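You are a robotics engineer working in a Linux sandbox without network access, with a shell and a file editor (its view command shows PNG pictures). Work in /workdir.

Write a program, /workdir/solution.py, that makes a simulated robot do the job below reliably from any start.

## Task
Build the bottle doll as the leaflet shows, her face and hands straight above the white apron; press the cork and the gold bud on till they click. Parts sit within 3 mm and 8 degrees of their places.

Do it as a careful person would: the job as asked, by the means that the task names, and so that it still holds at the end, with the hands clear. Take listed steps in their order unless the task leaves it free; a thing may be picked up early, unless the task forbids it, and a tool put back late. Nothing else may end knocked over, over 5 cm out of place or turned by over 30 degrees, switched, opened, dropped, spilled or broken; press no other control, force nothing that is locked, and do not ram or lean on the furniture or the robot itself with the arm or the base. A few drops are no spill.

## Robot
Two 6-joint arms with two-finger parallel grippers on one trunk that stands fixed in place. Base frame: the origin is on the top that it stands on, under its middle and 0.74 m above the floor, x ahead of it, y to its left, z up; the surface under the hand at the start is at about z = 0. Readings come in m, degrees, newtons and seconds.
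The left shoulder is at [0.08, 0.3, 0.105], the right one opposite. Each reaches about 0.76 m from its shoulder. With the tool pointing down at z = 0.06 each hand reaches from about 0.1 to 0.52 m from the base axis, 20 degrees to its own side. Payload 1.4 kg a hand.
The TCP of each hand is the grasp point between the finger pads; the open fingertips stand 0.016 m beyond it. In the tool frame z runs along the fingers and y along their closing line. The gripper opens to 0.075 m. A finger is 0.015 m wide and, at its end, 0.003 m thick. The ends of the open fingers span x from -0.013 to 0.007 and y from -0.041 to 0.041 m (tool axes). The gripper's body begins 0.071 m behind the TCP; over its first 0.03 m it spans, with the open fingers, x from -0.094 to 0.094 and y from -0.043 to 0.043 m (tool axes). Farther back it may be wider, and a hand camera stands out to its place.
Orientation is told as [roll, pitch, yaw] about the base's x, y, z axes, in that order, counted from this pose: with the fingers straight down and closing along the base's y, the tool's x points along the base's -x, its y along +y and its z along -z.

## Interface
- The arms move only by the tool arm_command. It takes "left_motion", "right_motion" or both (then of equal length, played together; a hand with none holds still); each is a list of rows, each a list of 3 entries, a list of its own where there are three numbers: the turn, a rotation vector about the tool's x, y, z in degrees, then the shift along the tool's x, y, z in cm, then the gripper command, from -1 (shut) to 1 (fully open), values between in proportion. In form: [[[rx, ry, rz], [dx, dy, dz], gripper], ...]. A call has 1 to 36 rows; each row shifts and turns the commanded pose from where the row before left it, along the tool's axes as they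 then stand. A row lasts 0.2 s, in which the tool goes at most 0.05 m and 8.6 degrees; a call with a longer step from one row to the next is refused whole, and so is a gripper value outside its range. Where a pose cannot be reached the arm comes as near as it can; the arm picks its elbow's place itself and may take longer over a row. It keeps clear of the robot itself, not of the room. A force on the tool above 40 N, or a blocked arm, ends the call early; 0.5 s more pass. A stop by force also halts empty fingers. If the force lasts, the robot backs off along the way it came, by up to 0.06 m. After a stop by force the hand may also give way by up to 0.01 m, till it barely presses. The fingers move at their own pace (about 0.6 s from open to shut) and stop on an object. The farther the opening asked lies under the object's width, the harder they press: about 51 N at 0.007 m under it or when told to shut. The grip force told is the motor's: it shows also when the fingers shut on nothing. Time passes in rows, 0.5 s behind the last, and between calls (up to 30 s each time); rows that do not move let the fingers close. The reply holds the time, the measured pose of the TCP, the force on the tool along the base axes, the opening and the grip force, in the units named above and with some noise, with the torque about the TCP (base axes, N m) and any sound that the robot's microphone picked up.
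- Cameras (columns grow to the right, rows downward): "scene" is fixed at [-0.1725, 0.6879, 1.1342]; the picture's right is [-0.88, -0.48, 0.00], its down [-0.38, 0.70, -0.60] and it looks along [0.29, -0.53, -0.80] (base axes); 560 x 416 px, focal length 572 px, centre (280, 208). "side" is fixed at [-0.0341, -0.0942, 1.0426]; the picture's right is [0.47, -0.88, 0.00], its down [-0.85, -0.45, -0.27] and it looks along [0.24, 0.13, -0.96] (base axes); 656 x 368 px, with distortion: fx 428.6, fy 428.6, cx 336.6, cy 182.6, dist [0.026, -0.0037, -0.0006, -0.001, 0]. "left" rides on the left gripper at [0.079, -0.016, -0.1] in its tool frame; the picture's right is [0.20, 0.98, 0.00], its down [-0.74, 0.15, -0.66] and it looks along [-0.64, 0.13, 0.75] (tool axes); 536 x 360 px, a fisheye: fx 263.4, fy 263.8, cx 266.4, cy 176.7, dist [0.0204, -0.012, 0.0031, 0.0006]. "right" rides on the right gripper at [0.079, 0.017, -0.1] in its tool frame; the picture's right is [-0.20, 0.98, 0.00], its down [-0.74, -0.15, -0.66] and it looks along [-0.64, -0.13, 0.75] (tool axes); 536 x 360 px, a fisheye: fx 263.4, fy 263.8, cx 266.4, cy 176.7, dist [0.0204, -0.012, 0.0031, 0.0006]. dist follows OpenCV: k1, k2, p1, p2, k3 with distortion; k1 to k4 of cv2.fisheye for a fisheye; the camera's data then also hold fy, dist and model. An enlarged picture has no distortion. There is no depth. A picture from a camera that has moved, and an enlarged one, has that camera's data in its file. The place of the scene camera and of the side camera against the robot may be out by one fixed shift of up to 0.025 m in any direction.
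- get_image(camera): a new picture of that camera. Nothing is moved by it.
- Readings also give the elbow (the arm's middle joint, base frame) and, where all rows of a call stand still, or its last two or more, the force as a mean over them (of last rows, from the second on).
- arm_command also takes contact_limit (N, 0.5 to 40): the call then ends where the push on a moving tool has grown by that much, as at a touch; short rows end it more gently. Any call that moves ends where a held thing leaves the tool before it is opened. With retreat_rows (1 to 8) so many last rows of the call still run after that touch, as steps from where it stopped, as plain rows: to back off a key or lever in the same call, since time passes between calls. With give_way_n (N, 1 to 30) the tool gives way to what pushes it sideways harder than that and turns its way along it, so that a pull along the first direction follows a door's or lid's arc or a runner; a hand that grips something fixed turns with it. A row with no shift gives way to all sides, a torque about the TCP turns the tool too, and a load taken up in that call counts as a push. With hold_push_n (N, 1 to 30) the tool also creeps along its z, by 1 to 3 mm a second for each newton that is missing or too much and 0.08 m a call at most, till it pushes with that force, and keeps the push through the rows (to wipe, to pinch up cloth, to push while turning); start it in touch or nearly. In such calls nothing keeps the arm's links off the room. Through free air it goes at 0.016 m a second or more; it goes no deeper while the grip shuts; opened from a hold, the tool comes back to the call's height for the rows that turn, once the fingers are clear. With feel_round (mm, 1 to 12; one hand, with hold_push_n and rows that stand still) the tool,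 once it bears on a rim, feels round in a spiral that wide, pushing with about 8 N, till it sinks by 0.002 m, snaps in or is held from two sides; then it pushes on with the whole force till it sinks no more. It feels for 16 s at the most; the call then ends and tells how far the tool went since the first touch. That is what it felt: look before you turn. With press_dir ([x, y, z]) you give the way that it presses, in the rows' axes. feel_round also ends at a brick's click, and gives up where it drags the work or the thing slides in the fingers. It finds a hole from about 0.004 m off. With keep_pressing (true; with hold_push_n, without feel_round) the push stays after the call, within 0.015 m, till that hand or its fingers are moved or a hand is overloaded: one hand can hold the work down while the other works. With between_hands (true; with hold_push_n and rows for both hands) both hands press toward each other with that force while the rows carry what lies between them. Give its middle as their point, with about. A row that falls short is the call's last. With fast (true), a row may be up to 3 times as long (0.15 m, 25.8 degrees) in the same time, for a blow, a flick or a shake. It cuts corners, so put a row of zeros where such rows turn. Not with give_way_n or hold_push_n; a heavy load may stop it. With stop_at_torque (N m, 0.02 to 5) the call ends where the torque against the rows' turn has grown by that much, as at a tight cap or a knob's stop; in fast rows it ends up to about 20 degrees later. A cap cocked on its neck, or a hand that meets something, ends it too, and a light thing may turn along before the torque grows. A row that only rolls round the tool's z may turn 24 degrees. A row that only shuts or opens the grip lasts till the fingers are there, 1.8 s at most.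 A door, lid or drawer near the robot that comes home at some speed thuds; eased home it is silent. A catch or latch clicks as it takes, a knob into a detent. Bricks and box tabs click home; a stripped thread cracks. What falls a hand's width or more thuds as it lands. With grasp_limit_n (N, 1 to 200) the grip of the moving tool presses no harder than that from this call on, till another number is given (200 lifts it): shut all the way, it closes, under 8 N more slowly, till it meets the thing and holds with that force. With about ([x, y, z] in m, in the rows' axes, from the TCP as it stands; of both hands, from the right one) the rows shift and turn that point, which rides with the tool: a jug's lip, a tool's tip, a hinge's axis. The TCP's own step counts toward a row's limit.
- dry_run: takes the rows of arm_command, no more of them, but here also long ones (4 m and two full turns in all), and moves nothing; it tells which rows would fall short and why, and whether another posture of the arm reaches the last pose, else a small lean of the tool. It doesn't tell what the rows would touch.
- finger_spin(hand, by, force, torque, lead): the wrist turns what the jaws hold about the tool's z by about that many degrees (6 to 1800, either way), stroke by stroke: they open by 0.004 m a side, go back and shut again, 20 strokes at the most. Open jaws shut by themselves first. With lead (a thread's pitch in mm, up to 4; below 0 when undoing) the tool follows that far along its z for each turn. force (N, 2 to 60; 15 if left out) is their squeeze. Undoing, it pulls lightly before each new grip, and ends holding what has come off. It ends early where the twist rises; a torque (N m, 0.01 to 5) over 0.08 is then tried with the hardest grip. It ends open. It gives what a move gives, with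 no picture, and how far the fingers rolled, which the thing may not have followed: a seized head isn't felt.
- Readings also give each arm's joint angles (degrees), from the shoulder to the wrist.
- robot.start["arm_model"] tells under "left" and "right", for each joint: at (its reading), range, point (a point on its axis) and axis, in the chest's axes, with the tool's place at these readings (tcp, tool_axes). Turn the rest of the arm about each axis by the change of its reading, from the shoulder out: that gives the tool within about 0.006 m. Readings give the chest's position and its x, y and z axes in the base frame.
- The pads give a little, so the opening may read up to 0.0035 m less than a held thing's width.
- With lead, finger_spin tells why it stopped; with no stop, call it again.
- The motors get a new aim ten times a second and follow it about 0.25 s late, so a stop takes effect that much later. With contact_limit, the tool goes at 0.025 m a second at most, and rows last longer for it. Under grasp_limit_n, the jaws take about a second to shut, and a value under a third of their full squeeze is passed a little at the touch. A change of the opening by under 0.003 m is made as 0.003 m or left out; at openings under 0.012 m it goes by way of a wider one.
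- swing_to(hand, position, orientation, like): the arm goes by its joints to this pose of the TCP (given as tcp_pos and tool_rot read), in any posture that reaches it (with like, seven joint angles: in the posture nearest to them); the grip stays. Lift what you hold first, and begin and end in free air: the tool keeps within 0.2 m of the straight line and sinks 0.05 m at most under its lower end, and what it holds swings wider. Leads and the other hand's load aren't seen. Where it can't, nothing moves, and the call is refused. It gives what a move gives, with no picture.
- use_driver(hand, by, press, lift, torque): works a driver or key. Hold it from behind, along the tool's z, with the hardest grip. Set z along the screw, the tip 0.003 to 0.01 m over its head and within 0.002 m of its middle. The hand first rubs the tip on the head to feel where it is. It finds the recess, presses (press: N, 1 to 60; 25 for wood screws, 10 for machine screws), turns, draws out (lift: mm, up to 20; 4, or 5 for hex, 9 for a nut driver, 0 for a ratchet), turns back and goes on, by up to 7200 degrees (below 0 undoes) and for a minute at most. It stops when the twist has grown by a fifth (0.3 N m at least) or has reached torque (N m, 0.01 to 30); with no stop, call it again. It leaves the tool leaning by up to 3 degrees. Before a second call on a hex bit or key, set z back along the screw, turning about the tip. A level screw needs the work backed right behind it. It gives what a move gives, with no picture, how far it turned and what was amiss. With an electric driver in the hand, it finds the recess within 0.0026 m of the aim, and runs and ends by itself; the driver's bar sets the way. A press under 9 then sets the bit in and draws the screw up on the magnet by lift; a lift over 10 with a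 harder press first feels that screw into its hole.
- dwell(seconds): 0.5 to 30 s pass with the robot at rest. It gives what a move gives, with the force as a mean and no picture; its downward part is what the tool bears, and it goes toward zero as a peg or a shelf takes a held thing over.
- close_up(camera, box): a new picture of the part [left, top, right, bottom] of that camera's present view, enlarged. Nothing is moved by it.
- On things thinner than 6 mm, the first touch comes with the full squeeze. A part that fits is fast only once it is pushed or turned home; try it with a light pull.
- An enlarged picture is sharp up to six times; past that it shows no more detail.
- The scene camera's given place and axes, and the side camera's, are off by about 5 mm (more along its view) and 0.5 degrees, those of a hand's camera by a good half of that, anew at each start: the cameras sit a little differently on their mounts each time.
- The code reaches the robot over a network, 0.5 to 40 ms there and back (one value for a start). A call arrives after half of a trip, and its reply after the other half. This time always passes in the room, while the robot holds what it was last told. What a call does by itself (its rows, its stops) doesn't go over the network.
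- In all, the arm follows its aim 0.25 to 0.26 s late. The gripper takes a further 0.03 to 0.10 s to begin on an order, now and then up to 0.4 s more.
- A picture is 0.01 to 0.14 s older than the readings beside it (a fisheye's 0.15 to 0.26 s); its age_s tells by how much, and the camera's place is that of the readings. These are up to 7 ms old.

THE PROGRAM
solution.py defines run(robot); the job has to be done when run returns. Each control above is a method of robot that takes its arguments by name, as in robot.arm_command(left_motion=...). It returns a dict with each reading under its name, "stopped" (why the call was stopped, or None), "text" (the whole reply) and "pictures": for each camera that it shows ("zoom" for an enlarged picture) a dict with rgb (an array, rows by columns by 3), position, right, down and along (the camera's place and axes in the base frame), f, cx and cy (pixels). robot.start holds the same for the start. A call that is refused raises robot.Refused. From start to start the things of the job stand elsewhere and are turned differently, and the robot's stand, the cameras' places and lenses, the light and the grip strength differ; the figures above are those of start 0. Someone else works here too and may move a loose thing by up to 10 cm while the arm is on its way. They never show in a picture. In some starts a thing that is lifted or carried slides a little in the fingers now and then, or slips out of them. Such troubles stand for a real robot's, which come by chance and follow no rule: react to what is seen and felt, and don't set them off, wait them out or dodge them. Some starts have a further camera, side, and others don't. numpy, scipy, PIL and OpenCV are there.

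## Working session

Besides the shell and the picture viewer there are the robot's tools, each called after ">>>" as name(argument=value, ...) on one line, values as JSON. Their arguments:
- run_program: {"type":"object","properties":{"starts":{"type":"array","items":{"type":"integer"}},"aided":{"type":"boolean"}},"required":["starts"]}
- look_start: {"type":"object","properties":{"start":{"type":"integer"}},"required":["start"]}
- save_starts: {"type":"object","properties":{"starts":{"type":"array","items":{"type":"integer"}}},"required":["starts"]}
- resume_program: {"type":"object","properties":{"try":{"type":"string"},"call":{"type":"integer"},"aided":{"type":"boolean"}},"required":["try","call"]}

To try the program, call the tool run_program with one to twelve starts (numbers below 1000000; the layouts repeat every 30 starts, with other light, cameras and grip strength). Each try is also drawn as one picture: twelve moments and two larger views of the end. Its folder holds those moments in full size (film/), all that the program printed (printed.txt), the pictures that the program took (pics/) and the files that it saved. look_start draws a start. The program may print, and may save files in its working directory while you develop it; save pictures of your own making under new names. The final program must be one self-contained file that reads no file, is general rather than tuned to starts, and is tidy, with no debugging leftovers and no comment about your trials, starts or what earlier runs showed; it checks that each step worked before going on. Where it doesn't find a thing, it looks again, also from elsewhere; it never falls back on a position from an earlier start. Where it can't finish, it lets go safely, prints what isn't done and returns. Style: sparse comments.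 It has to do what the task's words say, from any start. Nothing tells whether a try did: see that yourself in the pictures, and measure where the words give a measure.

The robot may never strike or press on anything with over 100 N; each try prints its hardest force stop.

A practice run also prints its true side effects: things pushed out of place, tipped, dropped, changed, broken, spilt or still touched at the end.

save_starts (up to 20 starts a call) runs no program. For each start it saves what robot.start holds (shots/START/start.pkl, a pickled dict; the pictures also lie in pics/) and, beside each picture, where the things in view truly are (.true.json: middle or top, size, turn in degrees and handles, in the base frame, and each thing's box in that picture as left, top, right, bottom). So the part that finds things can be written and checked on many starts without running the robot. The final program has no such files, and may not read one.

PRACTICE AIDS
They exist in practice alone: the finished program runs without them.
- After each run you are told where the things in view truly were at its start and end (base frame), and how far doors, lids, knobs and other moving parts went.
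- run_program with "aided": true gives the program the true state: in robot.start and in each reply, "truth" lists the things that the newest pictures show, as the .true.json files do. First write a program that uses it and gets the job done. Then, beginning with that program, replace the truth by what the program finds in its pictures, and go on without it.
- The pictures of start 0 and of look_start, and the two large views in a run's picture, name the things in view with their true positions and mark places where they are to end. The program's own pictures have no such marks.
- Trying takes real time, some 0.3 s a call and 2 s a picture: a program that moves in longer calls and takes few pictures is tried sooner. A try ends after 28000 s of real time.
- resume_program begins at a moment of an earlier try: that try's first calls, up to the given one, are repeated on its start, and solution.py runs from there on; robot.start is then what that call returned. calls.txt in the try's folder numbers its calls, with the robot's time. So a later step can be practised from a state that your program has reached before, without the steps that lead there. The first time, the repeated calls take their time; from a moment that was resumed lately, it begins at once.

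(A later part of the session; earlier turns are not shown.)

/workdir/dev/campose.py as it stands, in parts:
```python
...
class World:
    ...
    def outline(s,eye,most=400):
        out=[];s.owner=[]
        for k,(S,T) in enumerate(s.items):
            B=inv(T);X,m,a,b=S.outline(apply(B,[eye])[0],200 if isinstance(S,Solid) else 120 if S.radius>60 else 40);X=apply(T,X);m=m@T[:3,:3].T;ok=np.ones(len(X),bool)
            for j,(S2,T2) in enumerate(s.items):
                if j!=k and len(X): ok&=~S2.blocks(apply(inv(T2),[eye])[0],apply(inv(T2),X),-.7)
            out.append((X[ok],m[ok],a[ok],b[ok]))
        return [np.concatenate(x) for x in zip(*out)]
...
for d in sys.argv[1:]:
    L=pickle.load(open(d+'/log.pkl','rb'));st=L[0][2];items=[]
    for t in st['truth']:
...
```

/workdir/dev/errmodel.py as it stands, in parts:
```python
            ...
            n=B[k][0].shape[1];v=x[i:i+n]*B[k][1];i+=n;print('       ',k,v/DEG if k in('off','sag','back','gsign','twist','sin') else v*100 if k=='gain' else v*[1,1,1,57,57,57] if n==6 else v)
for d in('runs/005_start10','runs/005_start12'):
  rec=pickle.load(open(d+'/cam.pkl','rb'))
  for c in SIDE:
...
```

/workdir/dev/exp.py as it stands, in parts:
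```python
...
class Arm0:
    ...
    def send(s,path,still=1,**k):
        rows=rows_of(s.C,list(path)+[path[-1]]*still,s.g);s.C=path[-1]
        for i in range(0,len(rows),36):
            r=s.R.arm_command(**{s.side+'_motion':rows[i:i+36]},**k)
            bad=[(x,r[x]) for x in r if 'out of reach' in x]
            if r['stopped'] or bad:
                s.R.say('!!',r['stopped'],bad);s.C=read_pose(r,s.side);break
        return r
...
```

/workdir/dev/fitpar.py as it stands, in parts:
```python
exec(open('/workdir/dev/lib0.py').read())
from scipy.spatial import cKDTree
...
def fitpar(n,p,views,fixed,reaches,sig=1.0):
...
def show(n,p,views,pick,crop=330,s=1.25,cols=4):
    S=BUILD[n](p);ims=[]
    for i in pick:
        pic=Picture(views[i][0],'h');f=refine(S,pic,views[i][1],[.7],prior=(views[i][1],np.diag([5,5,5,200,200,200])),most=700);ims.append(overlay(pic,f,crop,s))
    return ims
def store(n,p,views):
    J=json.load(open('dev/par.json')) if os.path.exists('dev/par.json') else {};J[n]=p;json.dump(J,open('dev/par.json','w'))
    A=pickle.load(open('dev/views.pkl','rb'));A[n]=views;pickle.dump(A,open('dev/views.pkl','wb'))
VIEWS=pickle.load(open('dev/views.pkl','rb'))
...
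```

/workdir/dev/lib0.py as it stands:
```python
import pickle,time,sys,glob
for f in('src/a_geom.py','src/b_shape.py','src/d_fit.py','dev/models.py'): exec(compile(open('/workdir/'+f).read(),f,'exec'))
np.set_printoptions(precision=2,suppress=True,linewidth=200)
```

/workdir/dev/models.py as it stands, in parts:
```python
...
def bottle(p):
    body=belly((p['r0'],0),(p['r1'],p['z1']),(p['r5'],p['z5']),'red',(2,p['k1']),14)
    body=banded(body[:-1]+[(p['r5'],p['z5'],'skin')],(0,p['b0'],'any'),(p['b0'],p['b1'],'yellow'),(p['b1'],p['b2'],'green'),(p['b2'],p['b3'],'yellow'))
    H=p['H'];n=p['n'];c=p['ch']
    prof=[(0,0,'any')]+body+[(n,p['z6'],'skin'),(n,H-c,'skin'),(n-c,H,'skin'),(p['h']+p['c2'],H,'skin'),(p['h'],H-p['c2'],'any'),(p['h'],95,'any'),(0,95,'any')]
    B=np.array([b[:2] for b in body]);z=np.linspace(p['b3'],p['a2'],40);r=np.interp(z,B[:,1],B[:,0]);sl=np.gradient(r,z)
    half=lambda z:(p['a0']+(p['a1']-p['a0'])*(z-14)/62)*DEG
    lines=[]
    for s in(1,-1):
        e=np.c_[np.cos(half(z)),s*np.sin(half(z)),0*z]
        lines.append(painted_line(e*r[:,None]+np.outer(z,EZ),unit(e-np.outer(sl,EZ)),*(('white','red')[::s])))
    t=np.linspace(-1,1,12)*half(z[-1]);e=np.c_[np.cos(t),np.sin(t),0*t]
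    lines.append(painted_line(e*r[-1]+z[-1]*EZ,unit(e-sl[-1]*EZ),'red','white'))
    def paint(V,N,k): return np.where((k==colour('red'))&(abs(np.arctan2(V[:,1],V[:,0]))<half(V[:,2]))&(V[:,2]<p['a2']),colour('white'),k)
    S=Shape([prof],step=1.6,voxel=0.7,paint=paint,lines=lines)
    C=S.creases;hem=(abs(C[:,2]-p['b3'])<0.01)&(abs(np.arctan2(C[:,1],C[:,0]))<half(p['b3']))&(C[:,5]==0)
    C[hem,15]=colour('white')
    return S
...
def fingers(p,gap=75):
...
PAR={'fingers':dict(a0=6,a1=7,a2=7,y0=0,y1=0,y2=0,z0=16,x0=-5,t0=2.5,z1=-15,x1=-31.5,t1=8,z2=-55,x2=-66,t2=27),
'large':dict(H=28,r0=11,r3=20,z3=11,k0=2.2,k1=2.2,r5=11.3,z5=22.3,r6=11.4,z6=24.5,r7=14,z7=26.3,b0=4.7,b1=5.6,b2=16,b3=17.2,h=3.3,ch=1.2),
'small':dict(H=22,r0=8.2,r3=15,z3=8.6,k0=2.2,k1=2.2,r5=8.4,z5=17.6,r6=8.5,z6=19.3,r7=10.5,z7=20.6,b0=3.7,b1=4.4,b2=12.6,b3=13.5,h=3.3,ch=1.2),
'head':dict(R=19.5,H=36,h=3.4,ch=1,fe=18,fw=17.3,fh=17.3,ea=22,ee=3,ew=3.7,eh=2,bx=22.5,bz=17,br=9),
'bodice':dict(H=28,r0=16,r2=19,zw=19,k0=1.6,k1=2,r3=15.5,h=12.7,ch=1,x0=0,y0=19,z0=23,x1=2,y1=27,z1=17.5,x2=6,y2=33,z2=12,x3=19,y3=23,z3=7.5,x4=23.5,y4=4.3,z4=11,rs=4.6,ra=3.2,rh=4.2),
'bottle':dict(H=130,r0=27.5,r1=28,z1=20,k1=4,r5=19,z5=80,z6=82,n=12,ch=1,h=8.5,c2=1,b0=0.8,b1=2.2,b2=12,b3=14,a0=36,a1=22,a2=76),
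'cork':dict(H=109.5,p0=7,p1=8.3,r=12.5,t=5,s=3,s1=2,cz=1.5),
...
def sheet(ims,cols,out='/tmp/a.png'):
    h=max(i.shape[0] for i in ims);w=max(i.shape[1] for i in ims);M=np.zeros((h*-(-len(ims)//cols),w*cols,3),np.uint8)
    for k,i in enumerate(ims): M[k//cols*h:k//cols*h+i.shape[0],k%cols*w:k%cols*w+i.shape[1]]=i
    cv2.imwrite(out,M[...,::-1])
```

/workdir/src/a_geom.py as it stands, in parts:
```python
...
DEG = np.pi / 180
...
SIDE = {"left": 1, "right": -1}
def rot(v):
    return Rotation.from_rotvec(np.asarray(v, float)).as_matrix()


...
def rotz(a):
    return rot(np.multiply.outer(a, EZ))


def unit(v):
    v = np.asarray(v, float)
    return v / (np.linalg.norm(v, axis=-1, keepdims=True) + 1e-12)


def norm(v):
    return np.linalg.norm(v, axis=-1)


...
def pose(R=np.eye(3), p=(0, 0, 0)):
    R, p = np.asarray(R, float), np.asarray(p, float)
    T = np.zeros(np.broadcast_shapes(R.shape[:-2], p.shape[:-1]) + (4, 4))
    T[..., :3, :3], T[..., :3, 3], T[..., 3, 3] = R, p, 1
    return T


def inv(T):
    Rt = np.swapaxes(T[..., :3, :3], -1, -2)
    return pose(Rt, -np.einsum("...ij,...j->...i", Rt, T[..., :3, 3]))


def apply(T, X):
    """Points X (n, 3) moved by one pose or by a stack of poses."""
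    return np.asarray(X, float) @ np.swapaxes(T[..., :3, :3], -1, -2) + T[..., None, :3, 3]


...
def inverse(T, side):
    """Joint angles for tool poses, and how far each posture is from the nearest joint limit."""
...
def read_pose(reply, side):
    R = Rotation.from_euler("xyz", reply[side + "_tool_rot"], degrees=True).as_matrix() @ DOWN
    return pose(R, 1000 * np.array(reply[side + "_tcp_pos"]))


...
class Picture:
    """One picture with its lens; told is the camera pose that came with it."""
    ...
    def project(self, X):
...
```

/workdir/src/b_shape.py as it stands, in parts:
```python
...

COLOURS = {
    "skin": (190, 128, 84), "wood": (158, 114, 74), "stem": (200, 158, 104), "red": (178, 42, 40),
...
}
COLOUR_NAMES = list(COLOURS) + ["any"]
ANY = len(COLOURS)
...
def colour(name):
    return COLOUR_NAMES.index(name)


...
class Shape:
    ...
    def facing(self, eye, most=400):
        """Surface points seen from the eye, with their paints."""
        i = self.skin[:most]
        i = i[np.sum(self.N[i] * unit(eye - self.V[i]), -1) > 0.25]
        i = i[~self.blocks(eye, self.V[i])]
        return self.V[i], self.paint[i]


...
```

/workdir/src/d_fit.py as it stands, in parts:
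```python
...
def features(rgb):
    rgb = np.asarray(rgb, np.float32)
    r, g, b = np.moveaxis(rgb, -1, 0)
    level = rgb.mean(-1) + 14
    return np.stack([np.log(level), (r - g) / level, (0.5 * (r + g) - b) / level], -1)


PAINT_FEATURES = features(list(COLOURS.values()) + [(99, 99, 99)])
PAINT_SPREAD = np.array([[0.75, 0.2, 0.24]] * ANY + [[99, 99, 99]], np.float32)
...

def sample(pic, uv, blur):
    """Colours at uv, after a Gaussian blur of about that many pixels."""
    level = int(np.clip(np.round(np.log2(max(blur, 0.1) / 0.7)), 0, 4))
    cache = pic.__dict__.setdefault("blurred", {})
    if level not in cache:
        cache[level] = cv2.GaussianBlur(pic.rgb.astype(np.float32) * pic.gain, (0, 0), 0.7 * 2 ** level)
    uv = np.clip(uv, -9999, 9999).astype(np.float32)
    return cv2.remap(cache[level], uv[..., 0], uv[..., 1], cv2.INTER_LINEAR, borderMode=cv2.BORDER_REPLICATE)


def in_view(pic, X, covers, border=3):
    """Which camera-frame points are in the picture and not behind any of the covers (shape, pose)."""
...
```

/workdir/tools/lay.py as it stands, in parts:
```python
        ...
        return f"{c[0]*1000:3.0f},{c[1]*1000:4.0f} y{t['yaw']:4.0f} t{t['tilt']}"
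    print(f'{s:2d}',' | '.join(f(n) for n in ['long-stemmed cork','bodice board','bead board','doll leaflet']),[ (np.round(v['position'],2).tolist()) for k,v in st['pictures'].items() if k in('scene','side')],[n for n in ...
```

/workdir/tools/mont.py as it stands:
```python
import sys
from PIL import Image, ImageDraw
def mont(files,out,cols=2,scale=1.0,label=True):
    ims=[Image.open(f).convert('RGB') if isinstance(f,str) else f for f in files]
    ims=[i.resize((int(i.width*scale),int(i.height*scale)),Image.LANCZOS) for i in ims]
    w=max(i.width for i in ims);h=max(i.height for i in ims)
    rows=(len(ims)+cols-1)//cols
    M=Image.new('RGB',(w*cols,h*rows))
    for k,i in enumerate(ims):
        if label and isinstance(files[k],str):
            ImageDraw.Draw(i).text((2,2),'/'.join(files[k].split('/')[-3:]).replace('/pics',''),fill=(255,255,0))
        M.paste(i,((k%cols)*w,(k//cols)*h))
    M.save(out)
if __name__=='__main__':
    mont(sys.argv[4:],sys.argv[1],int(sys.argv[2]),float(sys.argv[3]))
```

View /tmp/a.png

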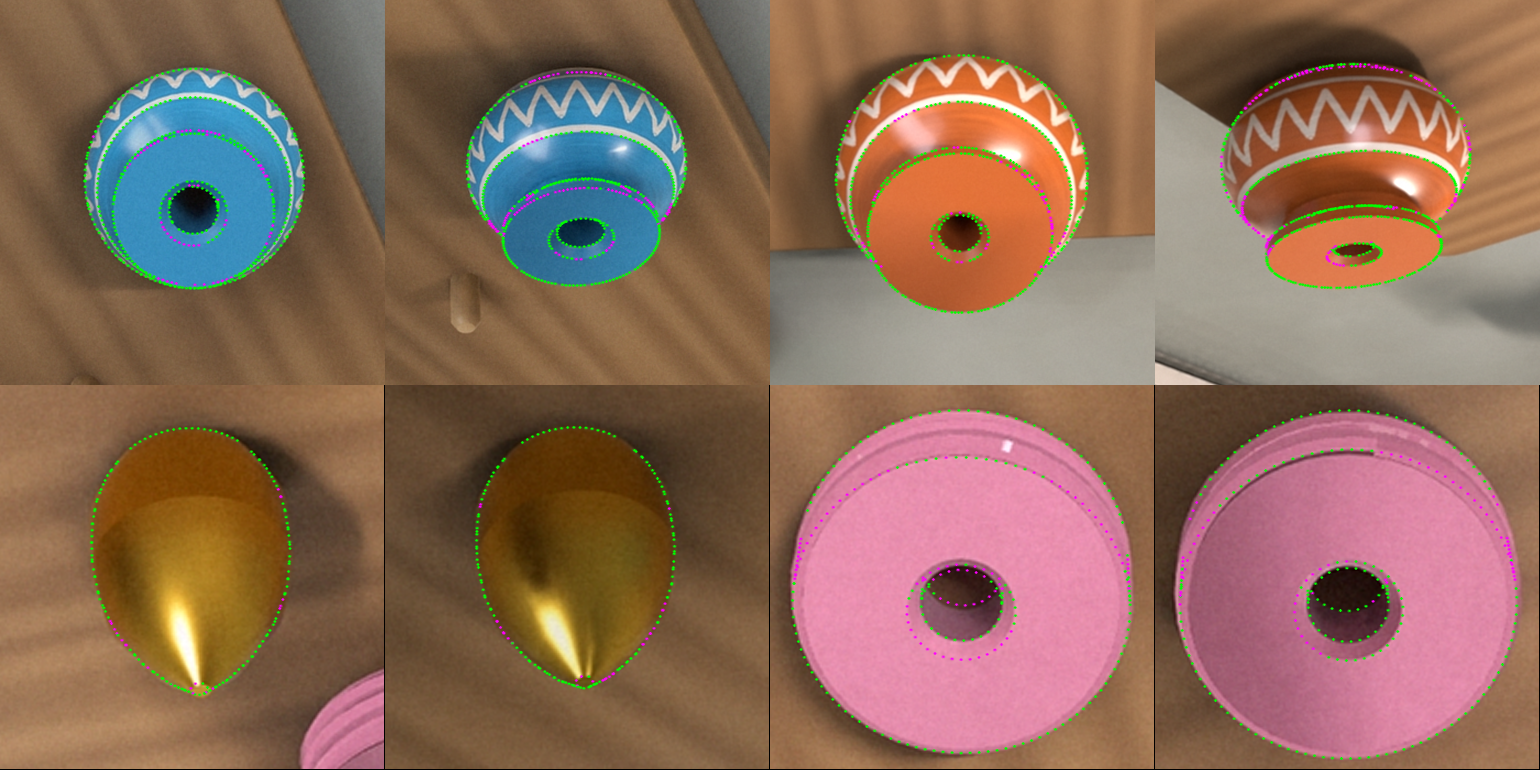

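View /tmp/b.png

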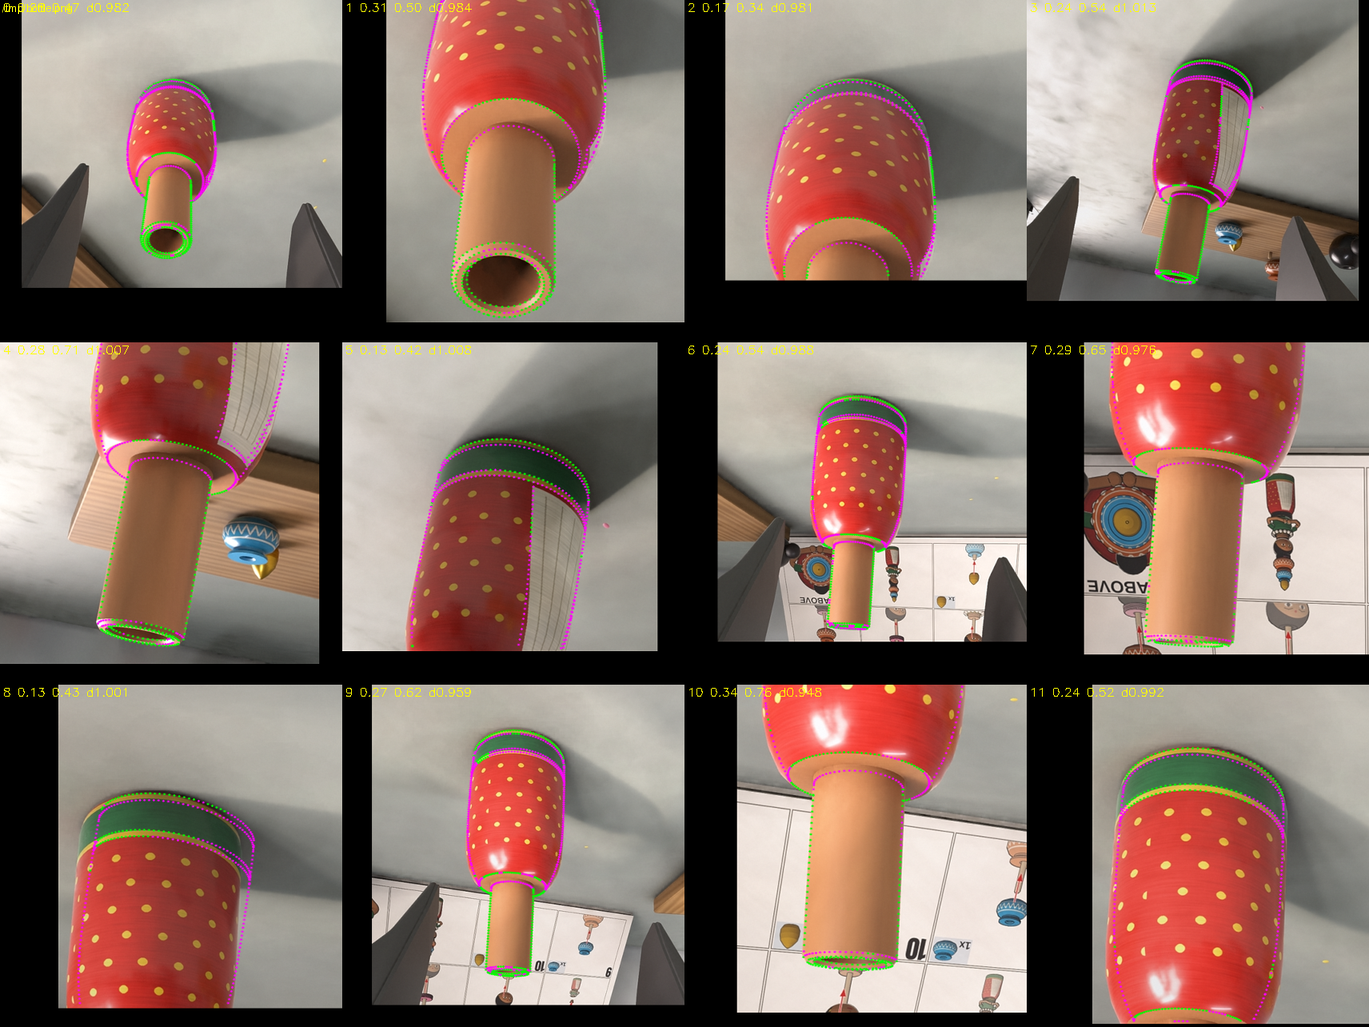

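```bash
cd /workdir; sed -i "s/'red',(2,p\['k1'\]),14)/'red',(p['k0'],p['k1']),10)/; s/r0=27.5,r1=28,z1=20,k1=4,/r0=26,r1=28,z1=45,k0=2,k1=4,/" dev/models.py; cat > /tmp/t.py <<'E'
exec(open('/workdir/dev/fitpar.py').read())
n=sys.argv[1];p=dict(PAR[n]);v=VIEWS[n]
if n=='bottle':
    p.update(z5=81.8);v=[v[i] for i in(0,1,2,3,4,5,6,7,9,10,11,12,13,15,16,17,18,19,21,22)]
    v=fitpar(n,p,v,['H','z6','k0','r1'],[3,3,2,2,1.5,1.5,1,1]);store(n,p,v);sheet(show(n,p,v,[1,2,4,5,8,12,13,15],536,.72),4,'/tmp/b.png')
else:
    v=[x for i,x in enumerate(v) if i%3!=2 or 1]
    v=fitpar(n,p,v,['H','p0','p1','r'],[2,2,1.5,1.5,1,1,.7]);store(n,p,v);sheet(show(n,p,v,[0,1,2,5,7,8,14,17],536,.72),4,'/tmp/a.png')
E
python3 /tmp/t.py bottle > /tmp/o1 & sleep 20; python3 /tmp/t.py cork; wait; cat /tmp/o1; python3 -c "
import json;print(json.load(open('/workdir/dev/par.json')).keys())"
```

```text
cork [0.47 0.56 0.46 0.31 0.5  0.27 0.47 0.55 0.37 0.47 0.68 0.39 0.51 0.51 0.36 0.46 0.7  0.32 0.5  0.73 0.36 0.48 0.7  0.39] {'H': 109.5, 'p0': 7, 'p1': 8.3, 'r': 12.5, 't': 5.03, 's': 2.98, 's1': 2.03, 'cz': 0.1} dist ratio [1.01 1.   1.   1.02 0.99 0.99 0.99 1.03 0.99 0.98 0.97 0.98 1.02 1.02 1.02 1.02 1.05 1.02 1.02 1.02 1.02 0.99 0.97 0.99]
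bottle [0.28 0.27 0.17 0.24 0.28 0.21 0.35 0.34 0.38 0.4  0.28 0.31 0.32 0.34 0.36 0.27 0.37 0.34 0.37 0.41] {'H': 130, 'r0': 27.72, 'r1': 28, 'z1': 44.4, 'k0': 2, 'k1': 3.94, 'r5': 20.12, 'z5': 79.4, 'z6': 82, 'n': 12.59, 'ch': 1.34, 'h': 8.77, 'c2': 0.99, 'b0': 0.8, 'b1': 1.58, 'b2': 12.37, 'b3': 14.32, 'a0': 38.04, 'a1': 20.54, 'a2': 76.73} dist ratio [1.   1.   1.   1.01 1.01 1.01 0.99 0.98 0.96 0.96 0.96 0.99 0.99 0.99 0.98 0.98 1.01 1.01 1.   1.  ]
dict_keys(['large', 'small', 'bodice', 'head', 'fingers', 'bud', 'pad', 'bottle', 'cork'])
```

View /tmp/a.png

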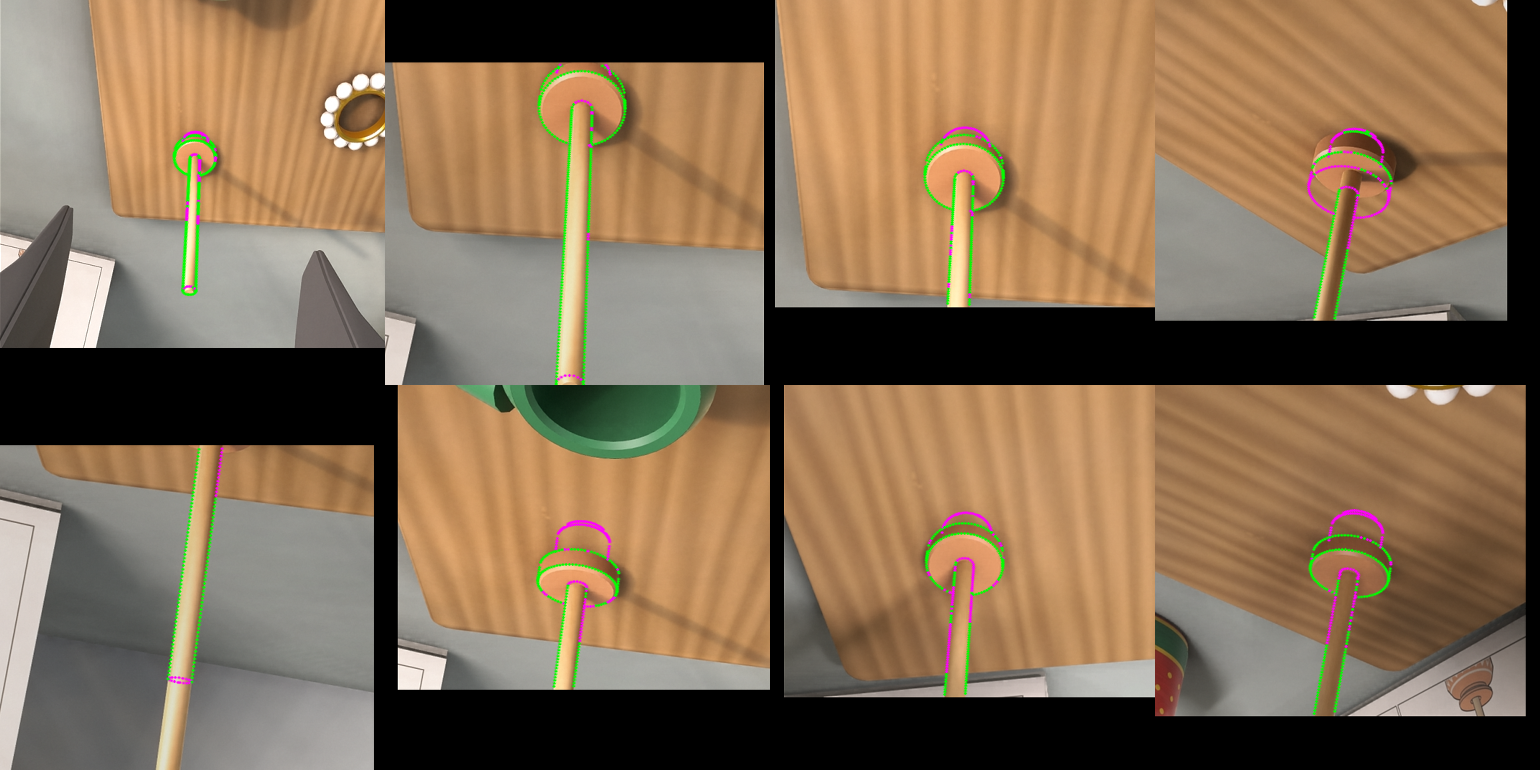

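View /tmp/b.png

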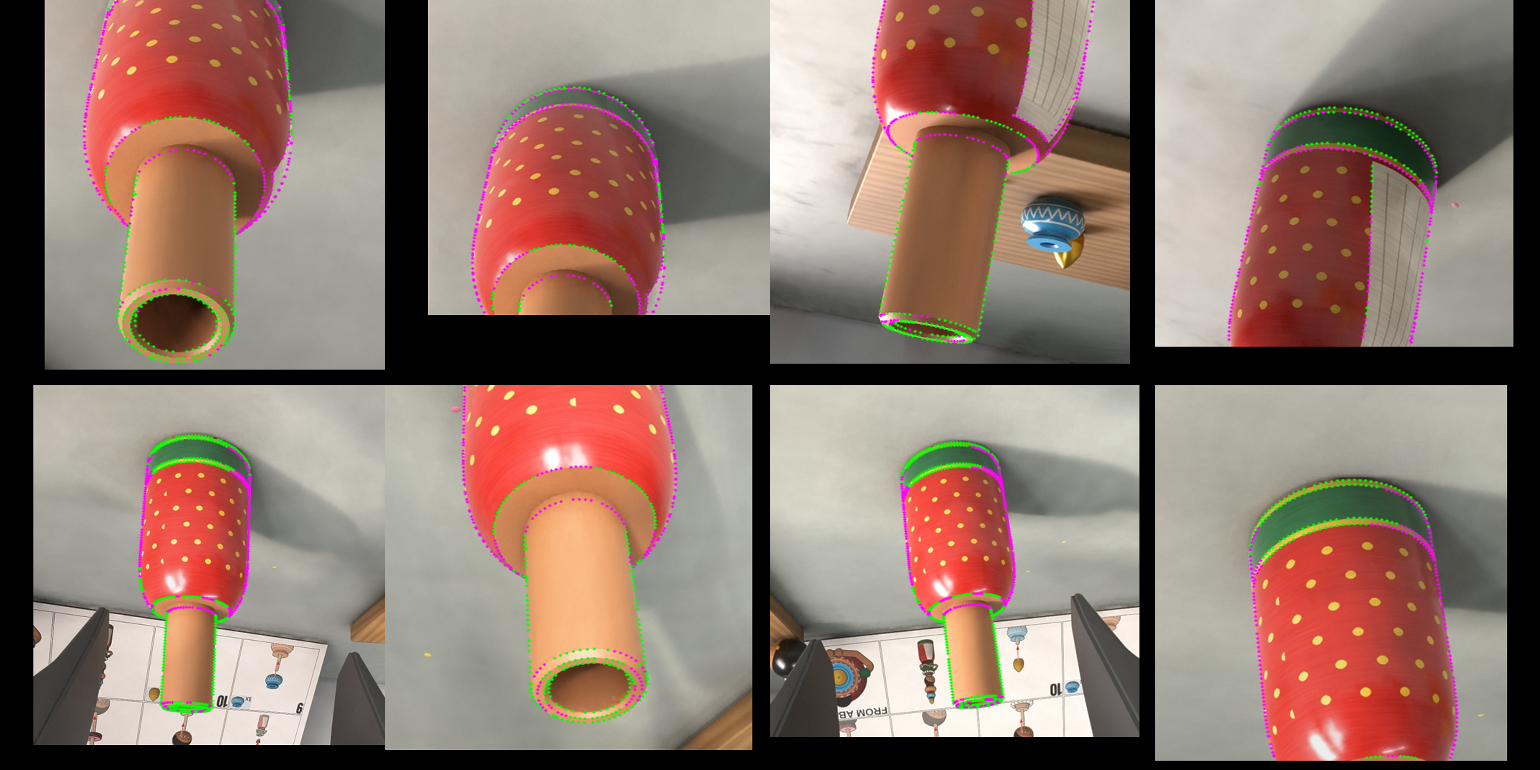

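```bash
cd /workdir; cat > /tmp/t.py <<'E'
exec(open('/workdir/dev/fitpar.py').read())
acc={}
for n,V in VIEWS.items():
    S=BUILD[n](PAR[n])
    for v in V:
        pic=Picture(v[0],'h');T=v[1];eye=inv(T)[:3,3]
        X,k=S.facing(eye,1500);X=apply(T,X);ok=in_view(pic,X,());F=features(sample(pic,pic.project(X[ok])[None],.7))[0]
        for c in np.unique(k[ok]): acc.setdefault((n,COLOUR_NAMES[c],'face'),[]).append(F[k[ok]==c])
        X,m,k,o=S.outline(eye,600);X=apply(T,X-.6*m);ok=in_view(pic,X,())&(o==ANY);F=features(sample(pic,pic.project(X[ok])[None],.7))[0]
        for c in np.unique(k[ok]): acc.setdefault((n,COLOUR_NAMES[c],'limb'),[]).append(F[k[ok]==c])
for k,v in sorted(acc.items(),key=lambda x:x[0][1]):
    F=np.vstack(v)
    if len(F)>150 and k[1]!='any': print(k,len(F),PAINT_FEATURES[colour(k[1])],*np.percentile(F,[10,50,90],axis=0).T)
# table and finger colour per start
F=fingers(PAR['fingers'])
for i in range(0,40,3):
    st=pickle.load(open(f'shots/{i}/start.pkl','rb'));o=[]
    for c in SIDE:
        pic=Picture(st['pictures'][c],c);T=inv(pic.told)@read_pose(st,c)
        P=np.array([[7,s*(37.5+y),z] for s in(1,-1) for y in(5,8,11) for z in(-40,-45,-50)]);f=np.median(features(sample(pic,pic.project(apply(T,P))[None],2))[0],0)
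        G=features(pic.rgb[:220,100:440]).reshape(-1,3);G=G[(norm(G[:,1:])<.25)&(G[:,0]>4.3)];o+=[f,np.median(G,0)]
    print(i,*o)
E
python3 /tmp/t.py
```

```text
('head', 'black', 'face') 2904 [3.98 0.08 0.04] [3.52 3.95 4.43] [0.01 0.05 0.27] [-0.02  0.03  0.38]
('head', 'black', 'limb') 1847 [3.98 0.08 0.04] [3.78 4.14 4.54] [0.01 0.09 0.31] [-0.01  0.1   0.47]
('small', 'blue', 'face') 1256 [ 4.98 -0.55 -0.61] [4.49 4.9  5.03] [-0.61 -0.52 -0.28] [-0.66 -0.58 -0.34]
('small', 'blue', 'limb') 487 [ 4.98 -0.55 -0.61] [4.67 4.96 5.01] [-0.59 -0.52 -0.44] [-0.63 -0.58 -0.5 ]
('bud', 'gold', 'face') 3352 [4.66 0.43 0.99] [4.11 4.41 4.73] [0.33 0.53 0.66] [0.82 0.94 1.09]
('bud', 'gold', 'limb') 1185 [4.66 0.43 0.99] [4.15 4.41 4.71] [0.32 0.54 0.62] [0.73 0.87 0.98]
('bodice', 'green', 'face') 2725 [ 4.5  -0.71  0.13] [3.55 4.25 4.75] [-0.55 -0.41 -0.1 ] [0.11 0.17 0.32]
('bodice', 'green', 'limb') 1309 [ 4.5  -0.71  0.13] [3.99 4.49 4.72] [-0.54 -0.4  -0.02] [0.11 0.16 0.33]
('bottle', 'green', 'face') 493 [ 4.5  -0.71  0.13] [4.14 4.57 4.86] [-0.52 -0.3   0.01] [0.1  0.14 0.43]
('bottle', 'green', 'limb') 167 [ 4.5  -0.71  0.13] [4.6  5.   5.25] [-0.17  0.17  0.47] [0.1  0.27 0.38]
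('large', 'orange', 'face') 1190 [4.81 0.8  0.79] [4.55 4.91 5.06] [0.48 0.68 0.82] [0.42 0.65 0.82]
('large', 'orange', 'limb') 828 [4.81 0.8  0.79] [4.34 4.77 5.05] [0.61 0.7  0.85] [0.57 0.71 0.87]
('pad', 'pink', 'face') 1862 [5.15 0.54 0.  ] [4.9  5.21 5.28] [0.44 0.47 0.5 ] [0.06 0.07 0.11]
('pad', 'pink', 'limb') 504 [5.15 0.54 0.  ] [4.93 5.17 5.23] [0.44 0.48 0.5 ] [0.06 0.07 0.1 ]
('bottle', 'red', 'face') 4168 [4.61 1.35 0.7 ] [4.54 4.85 5.06] [0.58 0.95 1.22] [0.4  0.58 0.7 ]
('bottle', 'red', 'limb') 1454 [4.61 1.35 0.7 ] [4.79 5.06 5.22] [0.31 0.51 0.79] [0.23 0.35 0.47]
('head', 'skin', 'face') 625 [5.   0.42 0.51] [4.08 4.63 5.  ] [0.23 0.35 0.47] [0.3  0.44 0.57]
('head', 'skin', 'limb') 515 [5.   0.42 0.51] [4.03 4.5  4.97] [0.2  0.37 0.43] [0.25 0.51 0.56]
('bodice', 'skin', 'face') 1041 [5.   0.42 0.51] [4.37 4.95 5.29] [0.24 0.39 0.45] [0.35 0.46 0.53]
('bodice', 'skin', 'limb') 1376 [5.   0.42 0.51] [4.28 4.84 5.24] [0.27 0.41 0.48] [0.39 0.48 0.55]
('cork', 'skin', 'face') 3699 [5.   0.42 0.51] [4.63 5.03 5.21] [0.36 0.41 0.47] [0.43 0.48 0.54]
('cork', 'skin', 'limb') 1531 [5.   0.42 0.51] [4.5  4.94 5.19] [0.35 0.41 0.48] [0.42 0.49 0.55]
('bottle', 'skin', 'face') 2161 [5.   0.42 0.51] [4.63 4.95 5.25] [0.32 0.4  0.48] [0.38 0.47 0.52]
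('bottle', 'skin', 'limb') 1757 [5.   0.42 0.51] [4.73 5.06 5.3 ] [0.26 0.33 0.41] [0.31 0.38 0.47]
('cork', 'stem', 'face') 6508 [5.12 0.25 0.45] [4.71 4.99 5.37] [0.13 0.27 0.38] [0.29 0.43 0.52]
('cork', 'stem', 'limb') 4811 [5.12 0.25 0.45] [4.7  4.96 5.38] [0.13 0.27 0.37] [0.31 0.42 0.52]
('large', 'white', 'face') 201 [5.36 0.03 0.04] [4.8  5.17 5.5 ] [0.08 0.32 0.75] [0.09 0.31 0.76]
('small', 'white', 'face') 219 [5.36 0.03 0.04] [4.83 5.05 5.34] [-0.56 -0.19 -0.03] [-0.59 -0.21 -0.04]
('bottle', 'white', 'face') 224 [5.36 0.03 0.04] [4.91 5.04 5.19] [0.05 0.06 0.08] [0.11 0.13 0.16]
0 [ 4.3  -0.01 -0.06] [ 5.04 -0.04 -0.05] [ 4.17  0.01 -0.05] [ 4.99 -0.05 -0.06]
3 [4.14 0.05 0.04] [5.12 0.   0.04] [4.43 0.09 0.11] [5.13 0.04 0.11]
6 [4.16 0.07 0.06] [4.99 0.03 0.05] [4.47 0.11 0.12] [5.1  0.05 0.11]
9 [ 4.45 -0.   -0.05] [ 5.2  -0.03  0.  ] [ 4.42 -0.03 -0.11] [ 5.02 -0.04 -0.04]
12 [ 4.32 -0.07 -0.11] [ 4.93 -0.11 -0.09] [ 4.4  -0.03 -0.08] [ 4.9  -0.09 -0.07]
15 [ 4.31  0.04 -0.02] [4.9  0.   0.02] [ 4.3   0.03 -0.02] [ 4.8  -0.02  0.  ]
18 [4.23 0.02 0.02] [ 5.05 -0.02  0.05] [4.29 0.08 0.1 ] [ 4.56 -0.01  0.06]
21 [ 4.16 -0.03 -0.04] [ 4.84 -0.06 -0.02] [ 4.26 -0.   -0.02] [ 5.08 -0.05  0.  ]
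24 [4.11 0.01 0.01] [ 4.99 -0.05 -0.01] [ 4.39  0.01 -0.  ] [ 5.02 -0.04 -0.  ]
27 [ 4.35 -0.01 -0.04] [ 5.22 -0.04 -0.01] [ 4.26  0.01 -0.02] [ 4.91 -0.02  0.01]
30 [4.39 0.03 0.01] [ 5.13 -0.01  0.02] [ 4.31 -0.01 -0.02] [ 5.12 -0.06 -0.03]
33 [ 4.3   0.01 -0.01] [ 5.15 -0.03 -0.  ] [ 4.43  0.01 -0.01] [ 5.09 -0.03  0.01]
36 [4.45 0.06 0.06] [5.29 0.   0.03] [4.49 0.08 0.06] [5.15 0.02 0.05]
39 [4.22 0.06 0.09] [4.93 0.01 0.08] [4.23 0.01 0.02] [ 4.85 -0.05  0.02]
```

```bash
cd /workdir; df -h /workdir /tmp | tail -2; python3 - <<'E'
s=open('src/b_shape.py').read()
old=s[s.index('COLOURS = {'):s.index('COLOUR_NAMES =')]
new='''# Log brightness, red-green and yellow-blue, then their spread: in brightness, in saturation, in hue.
COLOURS = {
    "skin": (4.9, 0.40, 0.48, 0.75, 0.2, 0.12), "wood": (4.85, 0.34, 0.48, 0.75, 0.2, 0.12),
    "stem": (5.0, 0.27, 0.43, 0.75, 0.2, 0.13), "red": (4.85, 0.85, 0.52, 0.75, 0.42, 0.14),
    "green": (4.35, -0.40, 0.16, 0.8, 0.27, 0.16), "yellow": (5.1, 0.10, 0.60, 0.75, 0.26, 0.15),
    "white": (5.25, 0.05, 0.08, 0.5, 0.17, 0.12), "black": (3.95, 0.08, 0.09, 0.55, 0.3, 0.14),
    "pink": (5.15, 0.47, 0.06, 0.75, 0.2, 0.13), "orange": (4.85, 0.70, 0.70, 0.75, 0.25, 0.13),
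    "blue": (4.9, -0.52, -0.58, 0.75, 0.3, 0.16), "gold": (4.5, 0.48, 0.90, 0.75, 0.24, 0.19),
    "grey": (4.25, 0.02, 0.01, 0.55, 0.16, 0.12),
}
'''
s=s.replace(old,new);open('src/b_shape.py','w').write(s)
s=open('src/d_fit.py').read()
old=s[s.index('PAINT_FEATURES ='):s.index('def sample(')]
new='''PAINTS = np.array(list(COLOURS.values()) + [(5, 0.1, 0.1, 99, 99, 99)], np.float32)
HUES = unit(PAINTS[:, 1:3]).astype(np.float32)
CONTRAST = np.array([0.7, 1.0, 1.0], np.float32)


def likeness(F, paint):
    p, hue = PAINTS[paint], HUES[paint]
    level, a, b = np.moveaxis(F - p[..., :3], -1, 0)
    along, across = a * hue[..., 0] + b * hue[..., 1], b * hue[..., 0] - a * hue[..., 1]
    return np.exp(-0.5 * ((level / p[..., 3]) ** 2 + (along / p[..., 4]) ** 2 + (across / p[..., 5]) ** 2))


'''
s=s.replace(old,new);open('src/d_fit.py','w').write(s)
s=open('dev/models.py').read()
s=s.replace("(n,p['z6'],'skin')","(n,p['z5'],'skin')");open('dev/models.py','w').write(s)
E
cat > /tmp/t.py <<'E'
exec(open('/workdir/dev/fitpar.py').read())
n='bottle';p=dict(PAR[n]);v=VIEWS[n];p.update(z5=80,b1=2)
v=fitpar(n,p,v,['H','z6','k0','r1'],[3,2,2,1.5,1.5,1,1]);store(n,p,v);sheet(show(n,p,v,[1,4,5,12],536,.72),4,'/tmp/b.png')
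E
python3 /tmp/t.py > /tmp/o1 &
cat > /tmp/u.py <<'E'
exec(open('/workdir/dev/lib0.py').read())
# joint friction: command minus reading against the direction of travel
for d in('runs/005_start10','runs/005_start12','runs/007_start14'):
    L=pickle.load(open(d+'/log.pkl','rb'));C={s:read_pose(L[0][2],s) for s in SIDE};D={s:[] for s in SIDE}
    for n,k,r in L:
        if n!='arm_command': continue
        for s in SIDE:
            if s+'_motion' not in k: continue
            q0=inverse(C[s],s)[0]
            for row in k[s+'_motion']: C[s]=C[s]@pose(rot(np.array(row[0])*DEG),np.array(row[1])*10)
            if r['stopped'] or any('out of reach' in x for x in r): D[s].append(None)
            q1=inverse(C[s],s)[0];D[s].append(((q1-inverse(read_pose(r,s),s)[0])/DEG,(q1-q0)/DEG))
    for s in SIDE:
        A=D[s][:D[s].index(None)] if None in D[s] else D[s]
        if len(A)<12: continue
        e=np.array([a[0] for a in A]);m=np.array([a[1] for a in A]);o=[]
        for j in range(6):
            a,b=e[m[:,j]>1.5,j],e[m[:,j]<-1.5,j];o.append([(a.mean()-b.mean())/2,(a.mean()+b.mean())/2,(a.std()+b.std())/2])
        o=np.array(o).T;print(d,s,len(A),'dead',o[0],'bias',o[1],'sd',o[2])
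# pegs and leaflet, seen in pictures with solved poses
ims=[]
for d in('runs/005_start10','runs/005_start12'):
    rec=pickle.load(open(d+'/cam.pkl','rb'));tr={t['name']:t for t in pickle.load(open(d+'/log.pkl','rb'))[0][2]['truth']}
    t=tr['bead board'];B=pose(rotz(t['yaw']*DEG),np.array(t['centre'])*[1000,1000,0])
    x,y=np.meshgrid(np.arange(-115,115,.6),np.arange(-130,130,.6));X=apply(B,np.c_[x.ravel(),y.ravel(),0*x.ravel()+18])
    best=sorted(rec,key=lambda r:norm(inv(r['fit'].T)[:3,3]-B[:3,3])+2000*(~in_view(Picture(r['data'],'h'),apply(r['fit'].T,X[::97]),[(fingers(PAR['fingers']),r['mount'])])).mean())[0]
    pic=Picture(best['data'],'h');ims.append(sample(pic,pic.project(apply(best['fit'].T,X)).reshape(x.shape+(2,)),.5).astype(np.uint8))
    t=tr['doll leaflet'];B=pose(rotz((t['yaw']+90)*DEG),np.array(t['centre'])*[1000,1000,0])
    y,s=np.meshgrid(np.arange(-230,230,1.),np.arange(320,-25,-1.));X=apply(B,np.c_[-96.5+s.ravel()*np.cos(63*DEG),-y.ravel(),s.ravel()*np.sin(63*DEG)])
    best=sorted(rec,key=lambda r:(~in_view(Picture(r['data'],'h'),apply(r['fit'].T,X[::97]),[(fingers(PAR['fingers']),r['mount'])])).mean()+(r['fit'].score<.35))[0]
    pic=Picture(best['data'],'h');ims.append(sample(pic,pic.project(apply(best['fit'].T,X)).reshape(y.shape+(2,)),.5).astype(np.uint8))
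sheet(ims,4)
E
python3 /tmp/u.py; wait; cat /tmp/o1; python3 tools/mont.py /tmp/c.png 1 0.85 /tmp/a.png /tmp/b.png
```

```text
/dev/vda        252G  2.0G   80G   3% /
/dev/vda        252G  2.0G   80G   3% /
runs/005_start10 left 43 dead [0.18 0.11 0.02 0.11 0.27 0.3 ] bias [ 0.06 -0.11  0.27 -0.21 -0.09 -0.03] sd [0.22 0.19 0.36 0.25 0.17 0.2 ]
runs/005_start10 right 46 dead [0.18 0.17 0.17 0.19 0.2  0.23] bias [-0.02 -0.01 -0.03  0.03 -0.02  0.03] sd [0.17 0.2  0.23 0.21 0.17 0.22]
runs/005_start12 left 43 dead [0.16 0.17 0.23 0.19 0.22 0.24] bias [ 0.09 -0.01  0.01 -0.01 -0.14  0.04] sd [0.22 0.16 0.24 0.2  0.2  0.23]
runs/005_start12 right 46 dead [0.19 0.19 0.23 0.3  0.29 0.21] bias [-0.02  0.06 -0.22  0.2  -0.05  0.06] sd [0.17 0.22 0.41 0.29 0.15 0.25]
runs/007_start14 left 39 dead [0.1  0.22 0.25 0.21 0.22 0.12] bias [-0.01  0.08 -0.05 -0.06 -0.03 -0.01] sd [0.23 0.31 0.25 0.21 0.2  0.22]
runs/007_start14 right 15 dead [0.33 0.4  0.3  0.18 0.34 0.26] bias [-0.05  0.19 -0.26  0.16  0.03  0.04] sd [0.11 0.19 0.32 0.26 0.13 0.12]
bottle [0.44 0.4  0.4  0.43 0.41 0.43 0.54 0.46 0.55 0.51 0.48 0.47 0.44 0.52 0.5  0.49 0.53 0.47 0.52 0.49] {'H': 130, 'r0': 27.84, 'r1': 28, 'z1': 44.12, 'k0': 2, 'k1': 3.89, 'r5': 20.09, 'z5': 79.48, 'z6': 82, 'n': 12.56, 'ch': 1.34, 'h': 8.74, 'c2': 1.01, 'b0': 0.8, 'b1': 1.64, 'b2': 12.38, 'b3': 14.31, 'a0': 39.41, 'a1': 21.43, 'a2': 76.73} dist ratio [1.   1.   1.   1.01 1.01 1.01 0.99 0.98 0.96 0.96 0.95 0.99 0.99 0.99 0.98 0.98 1.01 1.01 1.   1.  ]
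```

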